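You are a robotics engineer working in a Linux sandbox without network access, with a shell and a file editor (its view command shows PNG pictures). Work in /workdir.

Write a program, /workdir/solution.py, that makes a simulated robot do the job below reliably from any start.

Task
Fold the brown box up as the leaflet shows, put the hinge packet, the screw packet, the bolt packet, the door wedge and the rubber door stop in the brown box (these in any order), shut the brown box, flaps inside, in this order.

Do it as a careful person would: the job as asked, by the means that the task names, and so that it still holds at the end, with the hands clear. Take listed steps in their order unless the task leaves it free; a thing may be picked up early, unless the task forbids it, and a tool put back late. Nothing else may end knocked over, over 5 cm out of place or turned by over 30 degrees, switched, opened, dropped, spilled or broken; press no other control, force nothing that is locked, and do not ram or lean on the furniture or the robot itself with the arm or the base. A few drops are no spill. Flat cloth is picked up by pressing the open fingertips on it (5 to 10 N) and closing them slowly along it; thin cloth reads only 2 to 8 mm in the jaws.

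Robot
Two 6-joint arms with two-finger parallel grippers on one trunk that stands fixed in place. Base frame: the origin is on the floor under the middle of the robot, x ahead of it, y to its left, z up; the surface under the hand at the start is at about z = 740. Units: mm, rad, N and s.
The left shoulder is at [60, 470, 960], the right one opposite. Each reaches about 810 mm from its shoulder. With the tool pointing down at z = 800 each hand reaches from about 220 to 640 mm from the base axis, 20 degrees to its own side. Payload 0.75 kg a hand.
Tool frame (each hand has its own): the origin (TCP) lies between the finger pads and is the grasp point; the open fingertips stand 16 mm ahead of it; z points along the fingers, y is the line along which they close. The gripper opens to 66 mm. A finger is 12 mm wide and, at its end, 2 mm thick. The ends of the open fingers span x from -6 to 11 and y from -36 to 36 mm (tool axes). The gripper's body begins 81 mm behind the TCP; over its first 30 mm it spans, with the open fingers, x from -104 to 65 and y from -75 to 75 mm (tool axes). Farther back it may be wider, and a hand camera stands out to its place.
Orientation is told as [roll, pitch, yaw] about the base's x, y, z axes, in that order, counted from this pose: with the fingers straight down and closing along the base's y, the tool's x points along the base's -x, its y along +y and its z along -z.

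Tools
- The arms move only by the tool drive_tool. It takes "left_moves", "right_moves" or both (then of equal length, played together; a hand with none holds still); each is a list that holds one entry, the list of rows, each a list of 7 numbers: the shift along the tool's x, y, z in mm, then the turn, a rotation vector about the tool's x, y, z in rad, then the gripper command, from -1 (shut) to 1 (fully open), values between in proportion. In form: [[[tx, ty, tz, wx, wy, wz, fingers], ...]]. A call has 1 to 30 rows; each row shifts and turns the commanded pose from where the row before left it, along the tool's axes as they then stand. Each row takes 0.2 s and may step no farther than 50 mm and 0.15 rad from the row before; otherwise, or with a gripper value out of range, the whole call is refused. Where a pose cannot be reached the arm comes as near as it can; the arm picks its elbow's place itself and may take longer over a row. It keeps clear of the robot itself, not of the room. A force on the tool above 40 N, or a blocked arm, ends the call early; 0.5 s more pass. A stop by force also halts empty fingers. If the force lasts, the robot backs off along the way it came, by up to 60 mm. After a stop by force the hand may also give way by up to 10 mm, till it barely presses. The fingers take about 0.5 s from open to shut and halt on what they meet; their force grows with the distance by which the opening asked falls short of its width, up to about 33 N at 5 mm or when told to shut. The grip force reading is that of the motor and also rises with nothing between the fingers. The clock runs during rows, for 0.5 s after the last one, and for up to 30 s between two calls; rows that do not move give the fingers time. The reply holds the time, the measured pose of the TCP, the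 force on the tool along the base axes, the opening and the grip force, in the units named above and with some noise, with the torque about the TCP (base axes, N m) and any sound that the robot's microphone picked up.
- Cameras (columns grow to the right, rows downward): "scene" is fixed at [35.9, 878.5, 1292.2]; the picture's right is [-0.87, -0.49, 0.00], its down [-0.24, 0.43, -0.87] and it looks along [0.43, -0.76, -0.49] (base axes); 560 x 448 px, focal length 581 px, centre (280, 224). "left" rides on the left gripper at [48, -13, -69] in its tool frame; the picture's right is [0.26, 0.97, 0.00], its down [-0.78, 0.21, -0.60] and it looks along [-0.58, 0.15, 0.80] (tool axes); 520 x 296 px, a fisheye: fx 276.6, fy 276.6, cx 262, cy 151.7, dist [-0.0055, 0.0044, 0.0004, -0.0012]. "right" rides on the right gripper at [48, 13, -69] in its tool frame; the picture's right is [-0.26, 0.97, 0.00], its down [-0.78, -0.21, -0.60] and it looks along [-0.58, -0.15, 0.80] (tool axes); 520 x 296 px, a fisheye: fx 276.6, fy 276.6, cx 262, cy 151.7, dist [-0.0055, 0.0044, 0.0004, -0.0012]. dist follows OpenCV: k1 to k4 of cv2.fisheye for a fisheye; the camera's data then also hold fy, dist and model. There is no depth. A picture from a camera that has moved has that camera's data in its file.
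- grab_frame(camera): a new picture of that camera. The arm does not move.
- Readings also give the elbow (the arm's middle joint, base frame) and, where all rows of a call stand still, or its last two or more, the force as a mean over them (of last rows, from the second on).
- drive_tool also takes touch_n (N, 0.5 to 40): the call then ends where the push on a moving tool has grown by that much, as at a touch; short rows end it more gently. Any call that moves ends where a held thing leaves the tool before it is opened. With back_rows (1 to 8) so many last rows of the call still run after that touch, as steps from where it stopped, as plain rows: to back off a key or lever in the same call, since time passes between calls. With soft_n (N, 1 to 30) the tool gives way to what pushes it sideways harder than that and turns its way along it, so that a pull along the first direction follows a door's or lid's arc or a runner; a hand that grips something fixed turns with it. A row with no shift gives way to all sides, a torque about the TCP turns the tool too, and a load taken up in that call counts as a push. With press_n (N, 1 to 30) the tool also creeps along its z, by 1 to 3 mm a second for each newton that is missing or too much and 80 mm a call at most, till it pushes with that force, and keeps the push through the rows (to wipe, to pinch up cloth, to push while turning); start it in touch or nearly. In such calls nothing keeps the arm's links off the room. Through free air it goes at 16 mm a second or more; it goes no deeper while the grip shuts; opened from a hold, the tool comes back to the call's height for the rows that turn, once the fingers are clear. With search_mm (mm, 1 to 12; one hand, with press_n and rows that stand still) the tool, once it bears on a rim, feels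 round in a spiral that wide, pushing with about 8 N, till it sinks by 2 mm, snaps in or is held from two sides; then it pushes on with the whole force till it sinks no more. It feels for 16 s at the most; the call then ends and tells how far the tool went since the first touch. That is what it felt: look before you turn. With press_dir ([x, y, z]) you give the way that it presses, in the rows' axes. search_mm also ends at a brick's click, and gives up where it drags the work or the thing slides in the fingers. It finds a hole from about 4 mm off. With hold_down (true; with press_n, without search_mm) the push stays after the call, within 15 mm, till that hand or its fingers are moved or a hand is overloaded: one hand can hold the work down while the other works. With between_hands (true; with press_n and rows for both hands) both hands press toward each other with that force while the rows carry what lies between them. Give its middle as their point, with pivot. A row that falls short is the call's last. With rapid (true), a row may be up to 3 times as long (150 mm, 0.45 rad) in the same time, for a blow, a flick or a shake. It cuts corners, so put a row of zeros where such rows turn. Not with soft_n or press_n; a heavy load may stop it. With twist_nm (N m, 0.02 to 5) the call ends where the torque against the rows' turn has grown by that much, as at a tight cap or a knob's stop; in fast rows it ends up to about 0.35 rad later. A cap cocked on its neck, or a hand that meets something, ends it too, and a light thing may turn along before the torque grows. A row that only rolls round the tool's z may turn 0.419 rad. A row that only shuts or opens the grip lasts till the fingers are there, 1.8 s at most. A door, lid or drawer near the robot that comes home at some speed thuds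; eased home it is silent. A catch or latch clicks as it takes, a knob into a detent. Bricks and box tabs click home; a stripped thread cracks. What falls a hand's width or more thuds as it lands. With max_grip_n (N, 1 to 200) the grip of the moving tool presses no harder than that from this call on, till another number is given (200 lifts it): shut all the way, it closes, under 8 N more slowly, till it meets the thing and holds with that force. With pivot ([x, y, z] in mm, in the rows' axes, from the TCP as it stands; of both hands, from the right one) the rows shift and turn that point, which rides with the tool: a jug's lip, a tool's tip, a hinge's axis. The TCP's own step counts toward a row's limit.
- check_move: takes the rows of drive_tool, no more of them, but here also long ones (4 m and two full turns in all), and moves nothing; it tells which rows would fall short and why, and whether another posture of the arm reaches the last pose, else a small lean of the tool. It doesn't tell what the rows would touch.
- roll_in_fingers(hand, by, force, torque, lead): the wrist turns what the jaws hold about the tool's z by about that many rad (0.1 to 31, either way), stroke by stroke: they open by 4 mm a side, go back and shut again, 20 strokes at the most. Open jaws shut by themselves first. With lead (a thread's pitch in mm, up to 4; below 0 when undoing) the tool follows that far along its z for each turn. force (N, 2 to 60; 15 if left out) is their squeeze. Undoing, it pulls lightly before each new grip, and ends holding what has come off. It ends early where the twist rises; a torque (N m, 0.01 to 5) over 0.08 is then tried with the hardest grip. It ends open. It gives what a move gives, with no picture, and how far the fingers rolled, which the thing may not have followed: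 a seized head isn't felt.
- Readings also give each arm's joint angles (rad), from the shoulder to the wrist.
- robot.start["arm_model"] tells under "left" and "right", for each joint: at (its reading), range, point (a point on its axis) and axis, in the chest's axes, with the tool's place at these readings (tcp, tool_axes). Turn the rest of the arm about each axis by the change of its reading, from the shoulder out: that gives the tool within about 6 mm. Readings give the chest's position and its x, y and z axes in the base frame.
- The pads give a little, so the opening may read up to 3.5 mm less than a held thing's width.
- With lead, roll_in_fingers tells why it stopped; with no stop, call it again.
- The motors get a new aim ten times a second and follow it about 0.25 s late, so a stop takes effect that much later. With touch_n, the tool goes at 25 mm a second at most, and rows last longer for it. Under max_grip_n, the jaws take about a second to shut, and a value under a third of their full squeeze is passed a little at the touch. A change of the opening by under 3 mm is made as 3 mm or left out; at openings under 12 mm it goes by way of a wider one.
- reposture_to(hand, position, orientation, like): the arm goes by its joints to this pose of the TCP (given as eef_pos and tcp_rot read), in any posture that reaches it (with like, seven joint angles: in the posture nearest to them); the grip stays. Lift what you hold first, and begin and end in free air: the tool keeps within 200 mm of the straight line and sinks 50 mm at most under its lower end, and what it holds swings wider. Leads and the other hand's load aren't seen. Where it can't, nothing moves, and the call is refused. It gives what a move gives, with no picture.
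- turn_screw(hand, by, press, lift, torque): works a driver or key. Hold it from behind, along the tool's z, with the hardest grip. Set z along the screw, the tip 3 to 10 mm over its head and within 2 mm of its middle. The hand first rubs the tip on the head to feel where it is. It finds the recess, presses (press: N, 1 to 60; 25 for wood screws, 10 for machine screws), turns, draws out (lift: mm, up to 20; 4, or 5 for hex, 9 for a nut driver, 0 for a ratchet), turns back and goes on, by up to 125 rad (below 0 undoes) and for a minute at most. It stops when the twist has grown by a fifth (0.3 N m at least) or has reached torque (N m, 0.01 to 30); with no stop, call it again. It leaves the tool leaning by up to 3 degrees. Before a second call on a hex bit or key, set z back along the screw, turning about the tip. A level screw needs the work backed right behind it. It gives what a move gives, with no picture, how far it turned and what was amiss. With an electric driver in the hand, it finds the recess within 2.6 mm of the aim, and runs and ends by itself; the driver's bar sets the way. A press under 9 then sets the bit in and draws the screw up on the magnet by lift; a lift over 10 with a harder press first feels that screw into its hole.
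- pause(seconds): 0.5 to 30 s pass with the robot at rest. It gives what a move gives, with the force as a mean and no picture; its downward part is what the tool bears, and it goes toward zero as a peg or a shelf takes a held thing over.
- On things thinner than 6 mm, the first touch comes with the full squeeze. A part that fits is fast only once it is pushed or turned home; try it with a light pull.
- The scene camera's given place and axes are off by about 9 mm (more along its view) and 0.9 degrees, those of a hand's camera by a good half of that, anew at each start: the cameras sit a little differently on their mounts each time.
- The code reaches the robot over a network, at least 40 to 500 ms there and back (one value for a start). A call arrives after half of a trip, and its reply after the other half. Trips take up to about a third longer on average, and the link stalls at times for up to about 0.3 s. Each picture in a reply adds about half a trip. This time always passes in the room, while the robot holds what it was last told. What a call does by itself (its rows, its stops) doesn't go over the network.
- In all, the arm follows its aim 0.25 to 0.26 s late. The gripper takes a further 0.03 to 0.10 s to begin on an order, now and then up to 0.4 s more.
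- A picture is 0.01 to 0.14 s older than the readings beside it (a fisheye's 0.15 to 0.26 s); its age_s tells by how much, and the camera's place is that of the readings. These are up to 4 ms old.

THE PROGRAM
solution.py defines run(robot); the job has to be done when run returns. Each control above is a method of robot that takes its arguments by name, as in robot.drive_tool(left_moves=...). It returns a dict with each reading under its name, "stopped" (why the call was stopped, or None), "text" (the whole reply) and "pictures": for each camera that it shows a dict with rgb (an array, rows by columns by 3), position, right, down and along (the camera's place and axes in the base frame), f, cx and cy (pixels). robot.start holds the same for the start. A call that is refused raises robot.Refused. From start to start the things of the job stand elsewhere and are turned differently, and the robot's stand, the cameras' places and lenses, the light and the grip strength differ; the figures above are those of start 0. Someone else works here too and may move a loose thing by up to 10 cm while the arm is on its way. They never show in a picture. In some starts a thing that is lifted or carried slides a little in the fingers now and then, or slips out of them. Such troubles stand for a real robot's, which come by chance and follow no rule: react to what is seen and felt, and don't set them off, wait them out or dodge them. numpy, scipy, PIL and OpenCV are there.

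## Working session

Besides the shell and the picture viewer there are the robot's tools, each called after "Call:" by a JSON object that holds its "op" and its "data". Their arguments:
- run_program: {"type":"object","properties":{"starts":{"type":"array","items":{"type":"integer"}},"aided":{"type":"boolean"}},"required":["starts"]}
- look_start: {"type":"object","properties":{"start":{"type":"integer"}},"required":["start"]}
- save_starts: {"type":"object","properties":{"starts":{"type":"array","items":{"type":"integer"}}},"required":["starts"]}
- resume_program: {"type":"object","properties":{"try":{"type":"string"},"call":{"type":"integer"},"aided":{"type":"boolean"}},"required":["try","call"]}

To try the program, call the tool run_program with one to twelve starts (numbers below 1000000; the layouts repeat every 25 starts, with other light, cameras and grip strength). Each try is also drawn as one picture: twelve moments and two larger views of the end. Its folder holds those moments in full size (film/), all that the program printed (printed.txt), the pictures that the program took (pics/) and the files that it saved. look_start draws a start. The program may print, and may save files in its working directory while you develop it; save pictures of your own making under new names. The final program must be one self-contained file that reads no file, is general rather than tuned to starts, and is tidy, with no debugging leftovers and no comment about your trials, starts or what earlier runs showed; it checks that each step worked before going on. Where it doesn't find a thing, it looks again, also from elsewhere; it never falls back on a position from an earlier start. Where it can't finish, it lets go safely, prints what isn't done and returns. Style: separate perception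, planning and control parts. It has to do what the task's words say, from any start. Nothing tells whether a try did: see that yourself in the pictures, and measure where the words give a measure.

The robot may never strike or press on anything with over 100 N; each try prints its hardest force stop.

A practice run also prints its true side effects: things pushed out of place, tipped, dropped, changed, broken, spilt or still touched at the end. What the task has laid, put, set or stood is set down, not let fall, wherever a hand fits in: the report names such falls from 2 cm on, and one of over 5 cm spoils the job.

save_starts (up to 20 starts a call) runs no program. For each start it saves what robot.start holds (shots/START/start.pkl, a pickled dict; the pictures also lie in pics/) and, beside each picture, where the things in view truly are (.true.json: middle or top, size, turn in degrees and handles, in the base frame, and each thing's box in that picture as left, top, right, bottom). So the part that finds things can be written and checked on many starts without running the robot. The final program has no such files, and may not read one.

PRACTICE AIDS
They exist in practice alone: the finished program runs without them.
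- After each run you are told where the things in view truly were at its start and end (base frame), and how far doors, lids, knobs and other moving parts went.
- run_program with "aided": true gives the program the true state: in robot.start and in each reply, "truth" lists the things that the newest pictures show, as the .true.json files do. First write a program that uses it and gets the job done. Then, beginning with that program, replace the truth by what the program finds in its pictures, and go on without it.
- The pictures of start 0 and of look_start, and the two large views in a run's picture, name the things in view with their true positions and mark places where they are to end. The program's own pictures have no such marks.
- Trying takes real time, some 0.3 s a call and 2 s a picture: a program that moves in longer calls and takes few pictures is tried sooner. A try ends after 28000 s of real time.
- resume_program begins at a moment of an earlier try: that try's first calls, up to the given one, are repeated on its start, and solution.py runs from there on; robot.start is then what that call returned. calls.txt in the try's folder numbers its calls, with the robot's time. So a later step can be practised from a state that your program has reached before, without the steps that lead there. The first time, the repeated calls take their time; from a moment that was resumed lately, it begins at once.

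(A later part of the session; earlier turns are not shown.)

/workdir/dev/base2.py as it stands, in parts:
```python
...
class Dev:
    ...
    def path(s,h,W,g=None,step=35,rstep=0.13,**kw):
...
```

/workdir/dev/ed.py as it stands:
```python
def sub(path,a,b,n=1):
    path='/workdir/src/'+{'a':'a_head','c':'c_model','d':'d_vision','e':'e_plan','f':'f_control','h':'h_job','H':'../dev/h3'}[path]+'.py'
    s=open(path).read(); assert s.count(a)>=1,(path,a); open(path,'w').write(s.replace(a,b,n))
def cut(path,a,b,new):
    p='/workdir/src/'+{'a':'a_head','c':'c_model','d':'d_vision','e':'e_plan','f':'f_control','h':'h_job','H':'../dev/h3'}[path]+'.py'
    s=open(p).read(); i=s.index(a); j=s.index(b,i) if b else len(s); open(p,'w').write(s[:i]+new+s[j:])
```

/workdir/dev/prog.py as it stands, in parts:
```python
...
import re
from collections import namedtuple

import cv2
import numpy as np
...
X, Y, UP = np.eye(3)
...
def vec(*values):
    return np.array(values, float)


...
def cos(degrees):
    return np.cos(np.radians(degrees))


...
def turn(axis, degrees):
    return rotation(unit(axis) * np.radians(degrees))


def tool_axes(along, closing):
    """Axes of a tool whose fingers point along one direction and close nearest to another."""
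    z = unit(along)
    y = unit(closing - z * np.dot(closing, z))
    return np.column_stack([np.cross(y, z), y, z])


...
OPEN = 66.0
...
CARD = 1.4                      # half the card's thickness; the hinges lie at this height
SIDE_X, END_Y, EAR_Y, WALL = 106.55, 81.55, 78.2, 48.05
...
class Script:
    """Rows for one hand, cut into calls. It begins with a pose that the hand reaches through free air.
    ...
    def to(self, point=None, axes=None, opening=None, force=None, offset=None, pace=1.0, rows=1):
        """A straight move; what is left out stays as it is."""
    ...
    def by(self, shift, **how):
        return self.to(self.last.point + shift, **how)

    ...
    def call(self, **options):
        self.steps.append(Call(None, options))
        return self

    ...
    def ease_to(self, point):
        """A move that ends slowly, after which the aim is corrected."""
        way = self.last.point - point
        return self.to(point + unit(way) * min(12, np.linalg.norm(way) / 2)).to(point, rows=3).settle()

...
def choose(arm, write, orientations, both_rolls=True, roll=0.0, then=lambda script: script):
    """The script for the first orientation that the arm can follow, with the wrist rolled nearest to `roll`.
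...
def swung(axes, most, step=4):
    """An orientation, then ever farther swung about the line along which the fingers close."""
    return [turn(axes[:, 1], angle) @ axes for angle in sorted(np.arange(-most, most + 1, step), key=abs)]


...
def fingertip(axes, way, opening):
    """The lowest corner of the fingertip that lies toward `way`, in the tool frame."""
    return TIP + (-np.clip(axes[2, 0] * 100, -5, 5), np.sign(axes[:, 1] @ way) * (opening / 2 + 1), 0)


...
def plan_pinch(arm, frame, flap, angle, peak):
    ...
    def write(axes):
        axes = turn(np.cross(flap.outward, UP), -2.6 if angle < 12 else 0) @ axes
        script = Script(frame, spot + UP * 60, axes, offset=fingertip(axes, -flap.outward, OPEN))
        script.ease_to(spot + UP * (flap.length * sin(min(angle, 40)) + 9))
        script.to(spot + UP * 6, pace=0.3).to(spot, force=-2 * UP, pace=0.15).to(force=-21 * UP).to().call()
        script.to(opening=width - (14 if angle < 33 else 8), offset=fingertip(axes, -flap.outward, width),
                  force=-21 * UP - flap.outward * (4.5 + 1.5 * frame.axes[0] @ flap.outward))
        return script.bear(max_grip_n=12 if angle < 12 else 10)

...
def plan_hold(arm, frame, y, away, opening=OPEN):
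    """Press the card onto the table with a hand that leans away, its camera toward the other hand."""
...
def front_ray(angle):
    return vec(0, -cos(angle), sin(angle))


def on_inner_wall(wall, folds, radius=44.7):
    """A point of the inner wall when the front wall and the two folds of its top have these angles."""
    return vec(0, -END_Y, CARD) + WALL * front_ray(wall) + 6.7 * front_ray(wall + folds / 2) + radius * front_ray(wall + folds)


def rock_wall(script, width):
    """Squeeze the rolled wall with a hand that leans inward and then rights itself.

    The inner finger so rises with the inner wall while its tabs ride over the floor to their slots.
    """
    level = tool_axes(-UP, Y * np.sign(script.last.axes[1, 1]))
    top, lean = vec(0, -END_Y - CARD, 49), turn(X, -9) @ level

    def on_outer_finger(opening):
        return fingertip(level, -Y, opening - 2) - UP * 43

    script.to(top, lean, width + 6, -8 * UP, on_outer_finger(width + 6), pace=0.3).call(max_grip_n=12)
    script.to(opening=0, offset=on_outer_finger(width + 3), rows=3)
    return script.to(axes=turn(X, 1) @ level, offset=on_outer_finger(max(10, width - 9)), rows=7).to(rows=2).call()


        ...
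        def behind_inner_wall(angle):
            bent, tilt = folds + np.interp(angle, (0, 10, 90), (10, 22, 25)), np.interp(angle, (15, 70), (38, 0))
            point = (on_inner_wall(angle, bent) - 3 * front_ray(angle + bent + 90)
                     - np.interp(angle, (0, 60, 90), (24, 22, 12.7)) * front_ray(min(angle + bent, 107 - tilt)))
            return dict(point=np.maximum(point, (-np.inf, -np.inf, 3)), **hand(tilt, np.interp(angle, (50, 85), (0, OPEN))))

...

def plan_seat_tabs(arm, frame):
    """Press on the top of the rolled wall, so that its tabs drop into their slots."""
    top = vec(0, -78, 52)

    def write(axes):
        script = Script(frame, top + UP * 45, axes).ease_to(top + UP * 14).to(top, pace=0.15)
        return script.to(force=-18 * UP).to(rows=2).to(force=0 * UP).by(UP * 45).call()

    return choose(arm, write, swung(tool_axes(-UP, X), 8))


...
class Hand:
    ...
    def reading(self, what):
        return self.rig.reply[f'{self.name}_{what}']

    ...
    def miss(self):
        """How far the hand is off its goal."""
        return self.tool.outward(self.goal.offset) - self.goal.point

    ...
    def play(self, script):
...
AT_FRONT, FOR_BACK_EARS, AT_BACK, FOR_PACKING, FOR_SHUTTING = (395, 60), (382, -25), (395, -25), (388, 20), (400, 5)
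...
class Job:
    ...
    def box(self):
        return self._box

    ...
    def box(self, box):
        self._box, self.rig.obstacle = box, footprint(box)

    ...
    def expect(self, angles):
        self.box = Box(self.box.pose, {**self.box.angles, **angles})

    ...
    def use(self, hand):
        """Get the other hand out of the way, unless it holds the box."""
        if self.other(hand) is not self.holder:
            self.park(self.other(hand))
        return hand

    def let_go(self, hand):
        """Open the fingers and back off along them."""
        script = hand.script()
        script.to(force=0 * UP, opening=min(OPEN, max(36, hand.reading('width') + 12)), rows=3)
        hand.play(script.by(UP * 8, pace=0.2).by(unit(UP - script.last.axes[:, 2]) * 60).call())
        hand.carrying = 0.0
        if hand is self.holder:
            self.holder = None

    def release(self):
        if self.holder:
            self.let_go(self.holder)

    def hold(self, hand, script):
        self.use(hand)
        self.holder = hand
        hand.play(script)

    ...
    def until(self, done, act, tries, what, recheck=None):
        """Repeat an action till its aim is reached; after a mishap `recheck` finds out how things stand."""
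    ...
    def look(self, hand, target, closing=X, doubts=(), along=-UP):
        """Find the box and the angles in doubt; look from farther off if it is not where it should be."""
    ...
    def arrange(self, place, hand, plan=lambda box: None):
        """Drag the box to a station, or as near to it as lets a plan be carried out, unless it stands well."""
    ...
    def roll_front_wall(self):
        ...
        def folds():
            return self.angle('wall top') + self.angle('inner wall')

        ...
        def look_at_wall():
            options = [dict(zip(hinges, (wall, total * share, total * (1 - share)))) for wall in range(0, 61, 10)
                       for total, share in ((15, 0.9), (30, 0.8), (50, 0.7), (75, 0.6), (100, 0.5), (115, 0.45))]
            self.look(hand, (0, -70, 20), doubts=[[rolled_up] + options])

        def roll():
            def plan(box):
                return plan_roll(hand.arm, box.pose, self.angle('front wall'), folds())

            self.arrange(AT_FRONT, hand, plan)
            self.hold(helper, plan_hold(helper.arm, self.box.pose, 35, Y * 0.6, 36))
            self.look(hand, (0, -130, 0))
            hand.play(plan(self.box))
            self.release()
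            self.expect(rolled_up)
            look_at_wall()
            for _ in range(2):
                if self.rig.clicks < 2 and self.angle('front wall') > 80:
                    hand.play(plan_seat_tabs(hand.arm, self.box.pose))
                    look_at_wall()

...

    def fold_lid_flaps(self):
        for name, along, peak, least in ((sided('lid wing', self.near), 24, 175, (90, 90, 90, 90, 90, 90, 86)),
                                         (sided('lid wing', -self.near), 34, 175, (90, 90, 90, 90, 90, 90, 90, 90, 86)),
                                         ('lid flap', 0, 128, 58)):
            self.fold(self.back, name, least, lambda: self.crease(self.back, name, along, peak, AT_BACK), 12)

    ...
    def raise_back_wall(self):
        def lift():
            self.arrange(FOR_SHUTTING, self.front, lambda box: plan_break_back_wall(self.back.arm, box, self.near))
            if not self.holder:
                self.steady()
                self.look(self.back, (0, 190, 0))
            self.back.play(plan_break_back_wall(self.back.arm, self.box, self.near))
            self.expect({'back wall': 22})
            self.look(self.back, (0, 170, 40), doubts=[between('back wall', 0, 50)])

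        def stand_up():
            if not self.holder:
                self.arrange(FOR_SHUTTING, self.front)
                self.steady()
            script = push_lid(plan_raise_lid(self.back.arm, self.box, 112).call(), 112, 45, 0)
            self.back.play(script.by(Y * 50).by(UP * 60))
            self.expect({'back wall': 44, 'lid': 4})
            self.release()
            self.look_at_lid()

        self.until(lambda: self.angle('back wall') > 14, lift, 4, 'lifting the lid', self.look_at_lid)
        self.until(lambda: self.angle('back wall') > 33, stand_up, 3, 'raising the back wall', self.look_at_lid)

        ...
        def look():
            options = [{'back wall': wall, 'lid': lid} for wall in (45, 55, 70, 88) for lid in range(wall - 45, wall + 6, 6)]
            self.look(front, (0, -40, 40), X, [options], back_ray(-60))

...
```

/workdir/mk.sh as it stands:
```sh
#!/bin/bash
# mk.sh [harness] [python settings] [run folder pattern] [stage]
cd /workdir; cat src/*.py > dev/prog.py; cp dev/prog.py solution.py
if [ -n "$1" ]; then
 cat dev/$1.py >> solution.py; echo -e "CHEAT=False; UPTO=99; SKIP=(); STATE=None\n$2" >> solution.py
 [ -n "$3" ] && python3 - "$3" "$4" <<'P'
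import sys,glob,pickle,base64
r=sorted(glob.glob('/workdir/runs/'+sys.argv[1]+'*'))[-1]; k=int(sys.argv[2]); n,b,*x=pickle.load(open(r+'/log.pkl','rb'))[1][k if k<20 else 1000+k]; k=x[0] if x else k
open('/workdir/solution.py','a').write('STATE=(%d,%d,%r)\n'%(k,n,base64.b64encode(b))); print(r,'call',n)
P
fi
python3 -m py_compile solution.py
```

```bash
cd /workdir/dev; grep -A40 "== 7" ../runs/057_start9/out.txt | cut -c1-170 | head -30; n=$(grep "== 7" ../runs/057_start9/out.txt | sed 's/.*call \([0-9]*\).*/\1/'); python3 lg.py 057_start9 $((n+28)) $((n+75)) lr | cut -c1-170
```

```text
== 7 raise the back wall and the lid call 420 t 1071.1 real 1841 cpu 114
435 r 393,-13,-179 d[-5. -2.] -1 s0.78/117 fw 82/51 wt 49/54 iw 105/66
446 r 394,-12,-178 d[-4. -2.] -1 s0.85/133 *bw 19/20
459 l 404,-11,180 d[-5. -3.] 0 s0.90/117 iw 69/63 *bw 32/37 *lid 11/?
478 l 414,-9,179 d[-5. -3.] -1 s0.93/99 fw 55/51 iw 69/63 *bw 31/? *lid 17/6
499 l 425,-9,178 d[-5. -3.] -1 s0.90/111 fw 55/51 iw 69/63 *bw 35/? *lid 15/7
== 8 put the fittings in the box call 499 t 1212.5 real 2137 cpu 124
505 l 395,11,-178 d[-5. -4.] -1 s0.94/113 fw 55/51 wt 51/41 iw 68/63 ls 91/86
507 hinge  322,479,158 [-3.6 -0.5] 0  0.34
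519 l 395,10,-178 d[-5. -3.] -1 s0.91/86 iw 68/63
FAILED 519 AttributeError("'NoneType' object has no attribute 'rgb'")
  File "solution.py", line 2221, in find_fitting
    f=_ff(view,name,floor); T={t['name']:t for t in _S['truth']}.get(name)
  File "solution.py", line 732, in find_fitting
    image, levels = likeness(view, name)
                    ~~~~~~~~^^^^^^^^^^^^
  File "solution.py", line 703, in likeness
    red, green, blue = np.moveaxis(np.log(view.rgb + 12), -1, 0)
                                          ^^^^^^^^

      -> 390,-14,741 y-179 t0 fl70 lid-1 llw97
449 l [106 -21 40] [104 -21 40] z[0 46] F[1 -1 15] w1.9 g33 r [-6 49 145] [-6 49 145] z[-1 -42] F[6 7 1] w0.0 g24 
      -> 390,-14,741 y-179 t0 lid20 fl69 rlw97 llw97
451 l [106 -21 40] [104 -21 40] z[0 46] F[1 -0 14] w1.9 g33 r [-2 251 171] [-2 251 171] z[-0 -45] F[1 -1 -3] w0.0 g25 
      -> 390,-14,741 y-179 t0 fl69 lid6 llw97
453 l [124 -47 97] [89 -46 97] z[1 45] F[-3 5 -4] w35.5 g0 r [-2 251 172] [-2 251 172] z[-0 -45] F[-0 -0 -3] w0.0 g25 
      -> 399,-14,741 y180 t0 fl69 lid5 llw97
455 l [125 -48 97] [89 -47 97] z[1 45] F[-3 5 -4] w35.5 g0 r [63 356 229] [65 422 229] z[-1 -0] F[-4 -0 1] w65.9 g0 
      -> 399,-14,741 y180 t0 fl69 bw37
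457 l [8 -11 205] [74 -12 201] z[-3 7] F[5 -10 -2] w65.6 g0 r [64 357 229] [66 422 229] z[-0 -0] F[-5 -0 1] w65.9 g0 
      -> 399,-14,741 y180 t0 fl69 rlw97 bw37
459 look [403.6 -11.1 742.8] 180 {'back wall': 32, 'lid': 11}
460 l [121 -25 72] [91 -25 72] z[-0 45] F[-0 -1 3] w29.8 g0 r [63 359 228] [63 425 228] z[-0 -0] F[-3 0 0] w65.9 g0 
      -> 399,-14,741 y180 t0 bw37 fl69
462 l [105 -21 41] [103 -21 41] z[-0 46] F[1 -1 4] w1.9 g33 r [63 359 228] [64 425 228] z[-0 -0] F[-3 -0 -1] w65.9 g0 
      -> 400,-13,742 y-180 t0 bw36 fl69
464 l [105 -21 41] [103 -21 41] z[-0 46] F[0 -0 11] w1.9 g33 r [63 359 228] [64 425 228] z[-0 -0] F[-3 0 0] w65.9 g0 
      -> 400,-13,741 y-180 t0 bw36 fl69
466 l [105 -21 41] [103 -21 41] z[-0 46] F[1 -1 12] w1.9 g33 r [-0 273 86] [-0 273 86] z[-0 -45] F[-2 -0 3] w0.0 g26 
      -> 400,-13,741 y-180 t0 fl69 lid5 rlw97
468 l [105 -21 41] [103 -21 41] z[-0 46] F[1 0 12] w1.9 g33 r [-4 47 150] [-4 47 150] z[-1 -42] F[4 5 2] w0.0 g26 
      -> 400,-13,741 y-180 t0 lid20 fl69 rlw97 llw97
470 l [105 -21 41] [103 -21 41] z[-0 46] F[0 0 12] w1.9 g33 r [-0 251 176] [-0 251 176] z[-0 -45] F[2 -0 -4] w0.0 g26 
      -> 400,-13,741 y-180 t0 fl69 lid6 rlw97
472 l [125 -47 101] [90 -47 101] z[-0 45] F[-3 4 -4] w35.5 g0 r [-0 252 177] [-0 252 177] z[-0 -45] F[0 -1 -4] w0.0 g26 
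      -> 409,-12,741 y178 t0 fl69 lid6 llw97
474 l [126 -48 101] [91 -48 101] z[-0 45] F[-2 4 -5] w35.5 g0 r [60 358 229] [61 424 228] z[-0 -0] F[-4 -1 0] w65.9 g0 
      -> 409,-12,741 y178 t0 fl69 bw40
476 l [10 -13 209] [75 -13 205] z[-4 7] F[6 -10 -2] w65.9 g0 r [62 359 228] [62 425 228] z[-0 -0] F[-4 -1 1] w65.9 g0 
      -> 409,-12,741 y178 t0 fl69 rlw97 lid6
478 look [414.   -9.3 743.2] 179 {'back wall': 31, 'lid': 17}
479 l [120 -25 74] [91 -25 74] z[-0 45] F[-1 1 3] w29.8 g0 r [64 362 228] [63 428 228] z[-0 0] F[-3 -0 0] w65.9 g0 
      -> 409,-12,741 y178 t0 bw40 rlw97
481 l [105 -22 41] [103 -22 41] z[-0 46] F[4 -3 5] w1.9 g33 r [64 362 228] [63 428 228] z[-0 0] F[-3 -0 1] w65.9 g0 
      -> 410,-11,741 y179 t0 bw39 fl69
483 l [105 -22 41] [103 -22 41] z[-0 46] F[3 -4 17] w1.9 g33 r [64 362 228] [63 428 228] z[-0 0] F[-2 0 0] w65.9 g0 
      -> 410,-11,741 y179 t0 bw39 fl69
485 l [105 -22 41] [103 -22 41] z[-0 46] F[3 -3 14] w1.9 g34 r [-0 282 79] [-0 282 79] z[-0 -45] F[-1 -0 3] w0.0 g23 
      -> 410,-11,741 y179 t0 fl69 lid5 rlw96
487 l [105 -22 41] [103 -22 41] z[-0 46] F[3 -3 14] w1.9 g33 r [-1 280 77] [-1 280 77] z[-0 -45] F[5 1 2] w0.0 g23 
      -> 410,-11,741 y179 t0 fl69 lid5 rlw96
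489 l [105 -21 41] [103 -21 41] z[-0 45] F[3 -3 15] w1.9 g32 r [-3 44 150] [-3 44 150] z[-1 -41] F[5 7 1] w0.0 g24 
      -> 410,-11,741 y179 t0 lid22 fl69 rlw96 llw97
491 l [105 -21 41] [103 -21 41] z[-0 45] F[2 -2 15] w1.9 g33 r [-1 248 179] [-1 248 179] z[0 -45] F[1 -0 -3] w0.0 g24 
      -> 410,-11,741 y179 t0 fl69 lid7 rlw96
493 l [125 -47 97] [88 -47 97] z[0 45] F[-4 4 -3] w36.5 g0 r [-1 248 179] [-1 248 179] z[0 -45] F[-1 -1 -3] w0.0 g23 
      -> 420,-12,741 y177 t0 fl69 lid7 rlw96 llw97
495 l [125 -48 98] [89 -48 98] z[0 45] F[-4 4 -4] w36.5 g0 r [63 360 229] [62 425 229] z[-0 -0] F[-5 -1 1] w65.6 g0 
      -> 420,-12,741 y177 t0 fl69 rlw96
```

```bash
cd /workdir; python3 - <<'P'
import sys; sys.path.insert(0,'dev')
from ed import *
cut('e','def rock_wall','def plan_seat_tabs','''def behind_inner_wall(folds):
    """Where a fingertip pushes the inner wall of the standing front wall down, and which way."""
    normal = front_ray(182 + folds)
    return on_inner_wall(92, folds, 32) - 3 * normal, normal


def plan_roll(arm, frame, wall, folds):
    """Raise the front wall and bend the inner wall down over the ears, till the fingertips are below the wall's top.

    A lying wall is scooped up by its inner wall. One that has sprung back is pushed up from behind.
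    """
    def write(axes):
        def hand(tilt, opening):
            return dict(axes=turn(X, tilt) @ axes, opening=opening, offset=fingertip(axes, Y, opening))

        def under_inner_wall(angle):
            bent, tilt = folds + np.interp(angle, (0, 10, 90), (10, 22, 25)), np.interp(angle, (15, 70), (38, 0))
            point = (on_inner_wall(angle, bent) - 3 * front_ray(angle + bent + 90)
                     - np.interp(angle, (0, 60, 90), (24, 22, 12.7)) * front_ray(min(angle + bent, 107 - tilt)))
            return dict(point=np.maximum(point, (-np.inf, -np.inf, 3)), **hand(tilt, np.interp(angle, (50, 85), (0, OPEN))))

        if folds > 75:
            behind = vec(0, -END_Y - WALL * cos(wall) - 14 + OPEN, 38)
            script = Script(frame, behind + UP * 80, **hand(12, OPEN)).ease_to(behind + UP * 40).to(behind, pace=0.4)
            script.to((0, -86 + OPEN, 46), force=Y * 5, pace=0.15).by(UP * 8, pace=0.15).call()
            script.to((0, -44, 54), **hand(12, 42), pace=0.2)
            return script.to(behind_inner_wall(118)[0], **hand(0, 43), force=-8 * UP, pace=0.12).to().call()
        first = under_inner_wall(wall)
        start = vec(0, on_inner_wall(wall, folds)[1] - 18, 3) if wall < 25 else first['point'] - Y * 35
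        script = Script(frame, start + UP * 90, first['axes'], 0, first['offset']).ease_to(start + UP * 17)
        script.to(start, pace=0.17).by(Y * 23, pace=0.17)
        for angle in np.linspace(wall, 90, int((90 - wall) / 5) + 2):
            script.to(**under_inner_wall(angle), pace=0.35)
        script.call()
        for angle in np.linspace(folds + 25, 118, int((93 - folds) / 8) + 2)[1:]:
            point, normal = behind_inner_wall(angle)
            script.to(point, force=normal * np.interp(angle, (folds + 25, 105), (0, 8)), pace=0.23)
        return script.to().call()

    return choose(arm, write, swung(tool_axes(-UP, Y), 8))


def take_wall(script):
    """Go on from a roll, till the fingers have the front wall and the inner wall between them."""
    axes = script.last.axes

    def hand(opening):
        return dict(opening=opening, offset=fingertip(axes, Y, opening))

    script.to(**hand(44), rows=3).to(behind_inner_wall(132)[0], **hand(39), pace=0.15)
    return script.to((0, -52, 16), **hand(32), force=-6 * UP, pace=0.12).call()


def plan_straddle(arm, frame):
    """Put the open fingers astride the rolled wall."""
    def write(axes):
        return Script(frame, (0, -76, 110), axes, 36).ease_to(vec(0, -76, 66)).to((0, -76, 16), pace=0.3)

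    return choose(arm, write, swung(tool_axes(-UP, Y), 8))


def rock_wall(script, width):
    """Squeeze the rolled wall with a hand that leans inward and then rights itself.

    The inner finger so rises with the inner wall while its tabs ride over the floor to their slots.
    """
    level = tool_axes(-UP, Y * np.sign(script.last.axes[1, 1]))
    top, lean = vec(0, -END_Y - CARD, 49), turn(X, -9) @ level

    def on_outer_finger(opening):
        return fingertip(level, -Y, opening - 2) - UP * 43

    script.to(top, lean, width + 6, -8 * UP, on_outer_finger(width + 6), pace=0.3).call(max_grip_n=12)
    script.to(opening=0, offset=on_outer_finger(width + 3), rows=3)
    return script.to(axes=turn(X, 1) @ level, offset=on_outer_finger(max(10, width - 9)), rows=7).to(rows=2).call()


def leave_wall(script):
    """Let go of the squeezed wall so gently that its tabs stay over their slots."""
    script.to(axes=turn(X, -5) @ script.last.axes, rows=3).call().to(rows=3).call(max_grip_n=14)
    script.by(UP * 3, force=0 * UP, rows=4).to(opening=36, rows=6).call(max_grip_n=14)
    return script.by(UP * 70)


''')
cut('h','''        def roll():''','''    def fold_lid_flaps''','''        def lock():
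            width = 25
            for _ in range(3):
                self.use(hand).play(rock_wall(hand.script(self.box.pose), width))
                width = hand.reading('width')
                if width < 11:
                    break
            hand.play(leave_wall(hand.script(self.box.pose)))
            self.expect(rolled_up)
            look_at_wall()

        def roll():
            def plan(box):
                return plan_roll(hand.arm, box.pose, self.angle('front wall'), folds())

            self.arrange(AT_FRONT, hand, plan)
            self.hold(helper, plan_hold(helper.arm, self.box.pose, 35, Y * 0.6, 36))
            self.look(hand, (0, -130, 0))
            hand.play(plan(self.box))
            for _ in range(3):
                if hand.miss[2] > 4:
                    hand.play(hand.script().to(force=hand.goal.force - 4 * UP).to())
            hand.play(take_wall(hand.script(self.box.pose)))
            self.release()
            lock()

        def seat():
            self.use(hand).play(plan_seat_tabs(hand.arm, self.box.pose))
            look_at_wall()

        def lock_again():
            hand.play(plan_straddle(hand.arm, self.box.pose))
            lock()

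        remedies = cycle((seat, seat, lock_again))
        self.until(lambda: folds() > 13, crease, 6, 'creasing the top of the front wall', look_at_top)
        self.until(lambda: self.angle('front wall') > 80 and self.rig.clicks >= 2,
                   lambda: next(remedies)() if self.angle('front wall') > 80 else roll(), 12,
                   'rolling the front wall till its tabs click home', look_at_wall)

''')
sub('a','from collections import namedtuple\n','from collections import namedtuple\nfrom itertools import cycle\n')
sub('h','''        """Open the fingers and back off along them."""
        script = hand.script()
        script.to(force=0 * UP, opening=min(OPEN, max(36, hand.reading('width') + 12)), rows=3)
''','''        """Stop pushing, open the fingers and back off along them."""
        script = hand.script().by(UP * 2, force=0 * UP, rows=3).to(rows=2)
        script.to(opening=min(OPEN, max(36, hand.reading('width') + 12)), rows=3)
''')
sub('h',"self.until(lambda: self.angle('back wall') > 33, stand_up","self.until(lambda: self.angle('back wall') + self.angle('lid') > 33, stand_up")
sub('h',"self.expect({'back wall': 44, 'lid': 4})","self.expect({'back wall': 38, 'lid': 6})")
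sub('e',"to(force=-21 * UP).to().call()","to(force=-20 * UP).to().call()")
sub('e',"force=-21 * UP - flap.outward","force=-20 * UP - flap.outward")
P
./mk.sh h3 "CHEAT=True; SPY={7:LID,9:LID}"; cd dev; python3 b9.py | cut -c1-260
```

```text
near 1 0
 side ['3°q6[-27,-27]n16', '0°q6[-31,-31]n16', '0°q6[-32,-32]n18'] 0°q6[-38,-32]n46 ears 0°q6[-20,142]n54 0°q6[-17,147]n54
 wing ['3°q6[-43,-41]n16', '0°q6[-47,-46]n16', '0°q6[-47,-47]n17', '0°q6[-50,-49]n17']
 side ['5°q6[-55,-55]n17', '0°q6[-52,-52]n17', '0°q6[-52,-52]n19'] 0°q6[-49,-44]n46 ears 0°q6[-56,118]n54 0°q6[-52,121]n54
 wing ['3°q6[-66,-66]n17', '0°q6[-65,-65]n17', '0°q6[-64,-64]n18', '0°q6[-63,-63]n18']
 hold 22°q6[107,116]n15 22°q6[122,128]n15 31°q6[110,120]n15 top 3°q6[34,34]n17 roll 38°q6[-47,45]n54 12°q6[29,45]n37 0°q6[-45,-45]n22 flap 0°q6[25,25]n18
 drag 1°q6[-27,-23]n26 1°q6[-26,-22]n26 lid 45°q6[46,68]n17 24°q6[-92,-23]n44 45°q6[-47,34]n44 35°q6[89,93]n17 2.1
near 1 10
 side ['3°q6[-29,-28]n16', '0°q6[-32,-32]n16', '0°q6[-33,-33]n18'] 0°q6[-39,-33]n46 ears 0°q6[-21,141]n54 0°q6[-18,146]n54
 wing ['3°q6[-44,-43]n16', '0°q6[-48,-48]n16', '0°q6[-49,-48]n17', '0°q6[-51,-50]n17']
 side ['8°q6[-58,-57]n17', '4°q6[-55,-54]n17', '0°q6[-53,-52]n19'] 4°q6[-51,-47]n46 ears 0°q6[-57,117]n54 3°q6[-54,122]n54
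 wing ['3°q6[-66,-66]n17', '0°q6[-65,-65]n17', '0°q6[-65,-65]n18', '0°q6[-64,-64]n18']
 hold 22°q6[107,116]n15 22°q6[122,127]n15 31°q6[111,119]n15 top 3°q6[33,34]n17 roll 38°q6[-45,44]n54 12°q6[28,45]n37 0°q6[-46,-46]n22 flap 0°q6[24,25]n18
 drag 1°q6[-29,-24]n26 1°q6[-27,-23]n26 lid 45°q6[48,69]n17 24°q6[-91,-24]n44 45°q6[-45,34]n44 35°q6[89,94]n17 2.1
near 1 -10
 side ['NO', '24°q6[-21,-20]n16', '0°q6[-31,-31]n18'] 0°q6[-37,-30]n46 ears 0°q6[-19,143]n54 0°q6[-16,148]n54
 wing ['3°q6[-41,-40]n16', '0°q6[-45,-45]n16', '0°q6[-46,-46]n17', '0°q6[-48,-48]n17']
 side ['3°q6[-53,-53]n17', '0°q6[-52,-52]n17', '0°q6[-51,-51]n19'] 0°q6[-48,-44]n46 ears 0°q6[-56,119]n54 0°q6[-52,122]n54
 wing ['3°q6[-65,-65]n17', '0°q6[-64,-64]n17', '0°q6[-64,-64]n18', '0°q6[-63,-63]n18']
 hold 22°q6[107,116]n15 22°q6[122,128]n15 31°q6[110,120]n15 top 3°q6[35,35]n17 roll 38°q6[-49,45]n54 12°q6[29,46]n37 0°q6[-44,-44]n22 flap 0°q6[26,26]n18
 drag 1°q6[-26,-22]n26 1°q6[-25,-21]n26 lid 45°q6[44,67]n17 24°q6[-92,-22]n44 45°q6[-48,34]n44 35°q6[89,93]n17 3.1
near -1 0
 side ['3°q6[-27,-27]n16', '0°q6[-31,-31]n16', '0°q6[-32,-32]n18'] 0°q6[-38,-32]n46 ears 0°q6[-20,142]n54 0°q6[-17,147]n54
 wing ['3°q6[-43,-41]n16', '0°q6[-47,-46]n16', '0°q6[-47,-47]n17', '0°q6[-50,-49]n17']
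 side ['5°q6[-55,-55]n17', '0°q6[-52,-52]n17', '0°q6[-52,-52]n19'] 0°q6[-49,-44]n46 ears 0°q6[-56,118]n54 0°q6[-52,121]n54
 wing ['3°q6[-66,-66]n17', '0°q6[-65,-65]n17', '0°q6[-64,-64]n18', '0°q6[-63,-63]n18']
 hold 22°q6[107,116]n15 22°q6[122,128]n15 31°q6[110,120]n15 top 3°q6[34,34]n17 roll 38°q6[-47,45]n54 12°q6[29,45]n37 0°q6[-45,-45]n22 flap 0°q6[25,25]n18
 drag 1°q6[-27,-23]n26 1°q6[-26,-22]n26 lid 45°q6[46,68]n17 24°q6[-92,-23]n44 45°q6[-47,34]n44 35°q6[89,93]n17 2.9
```

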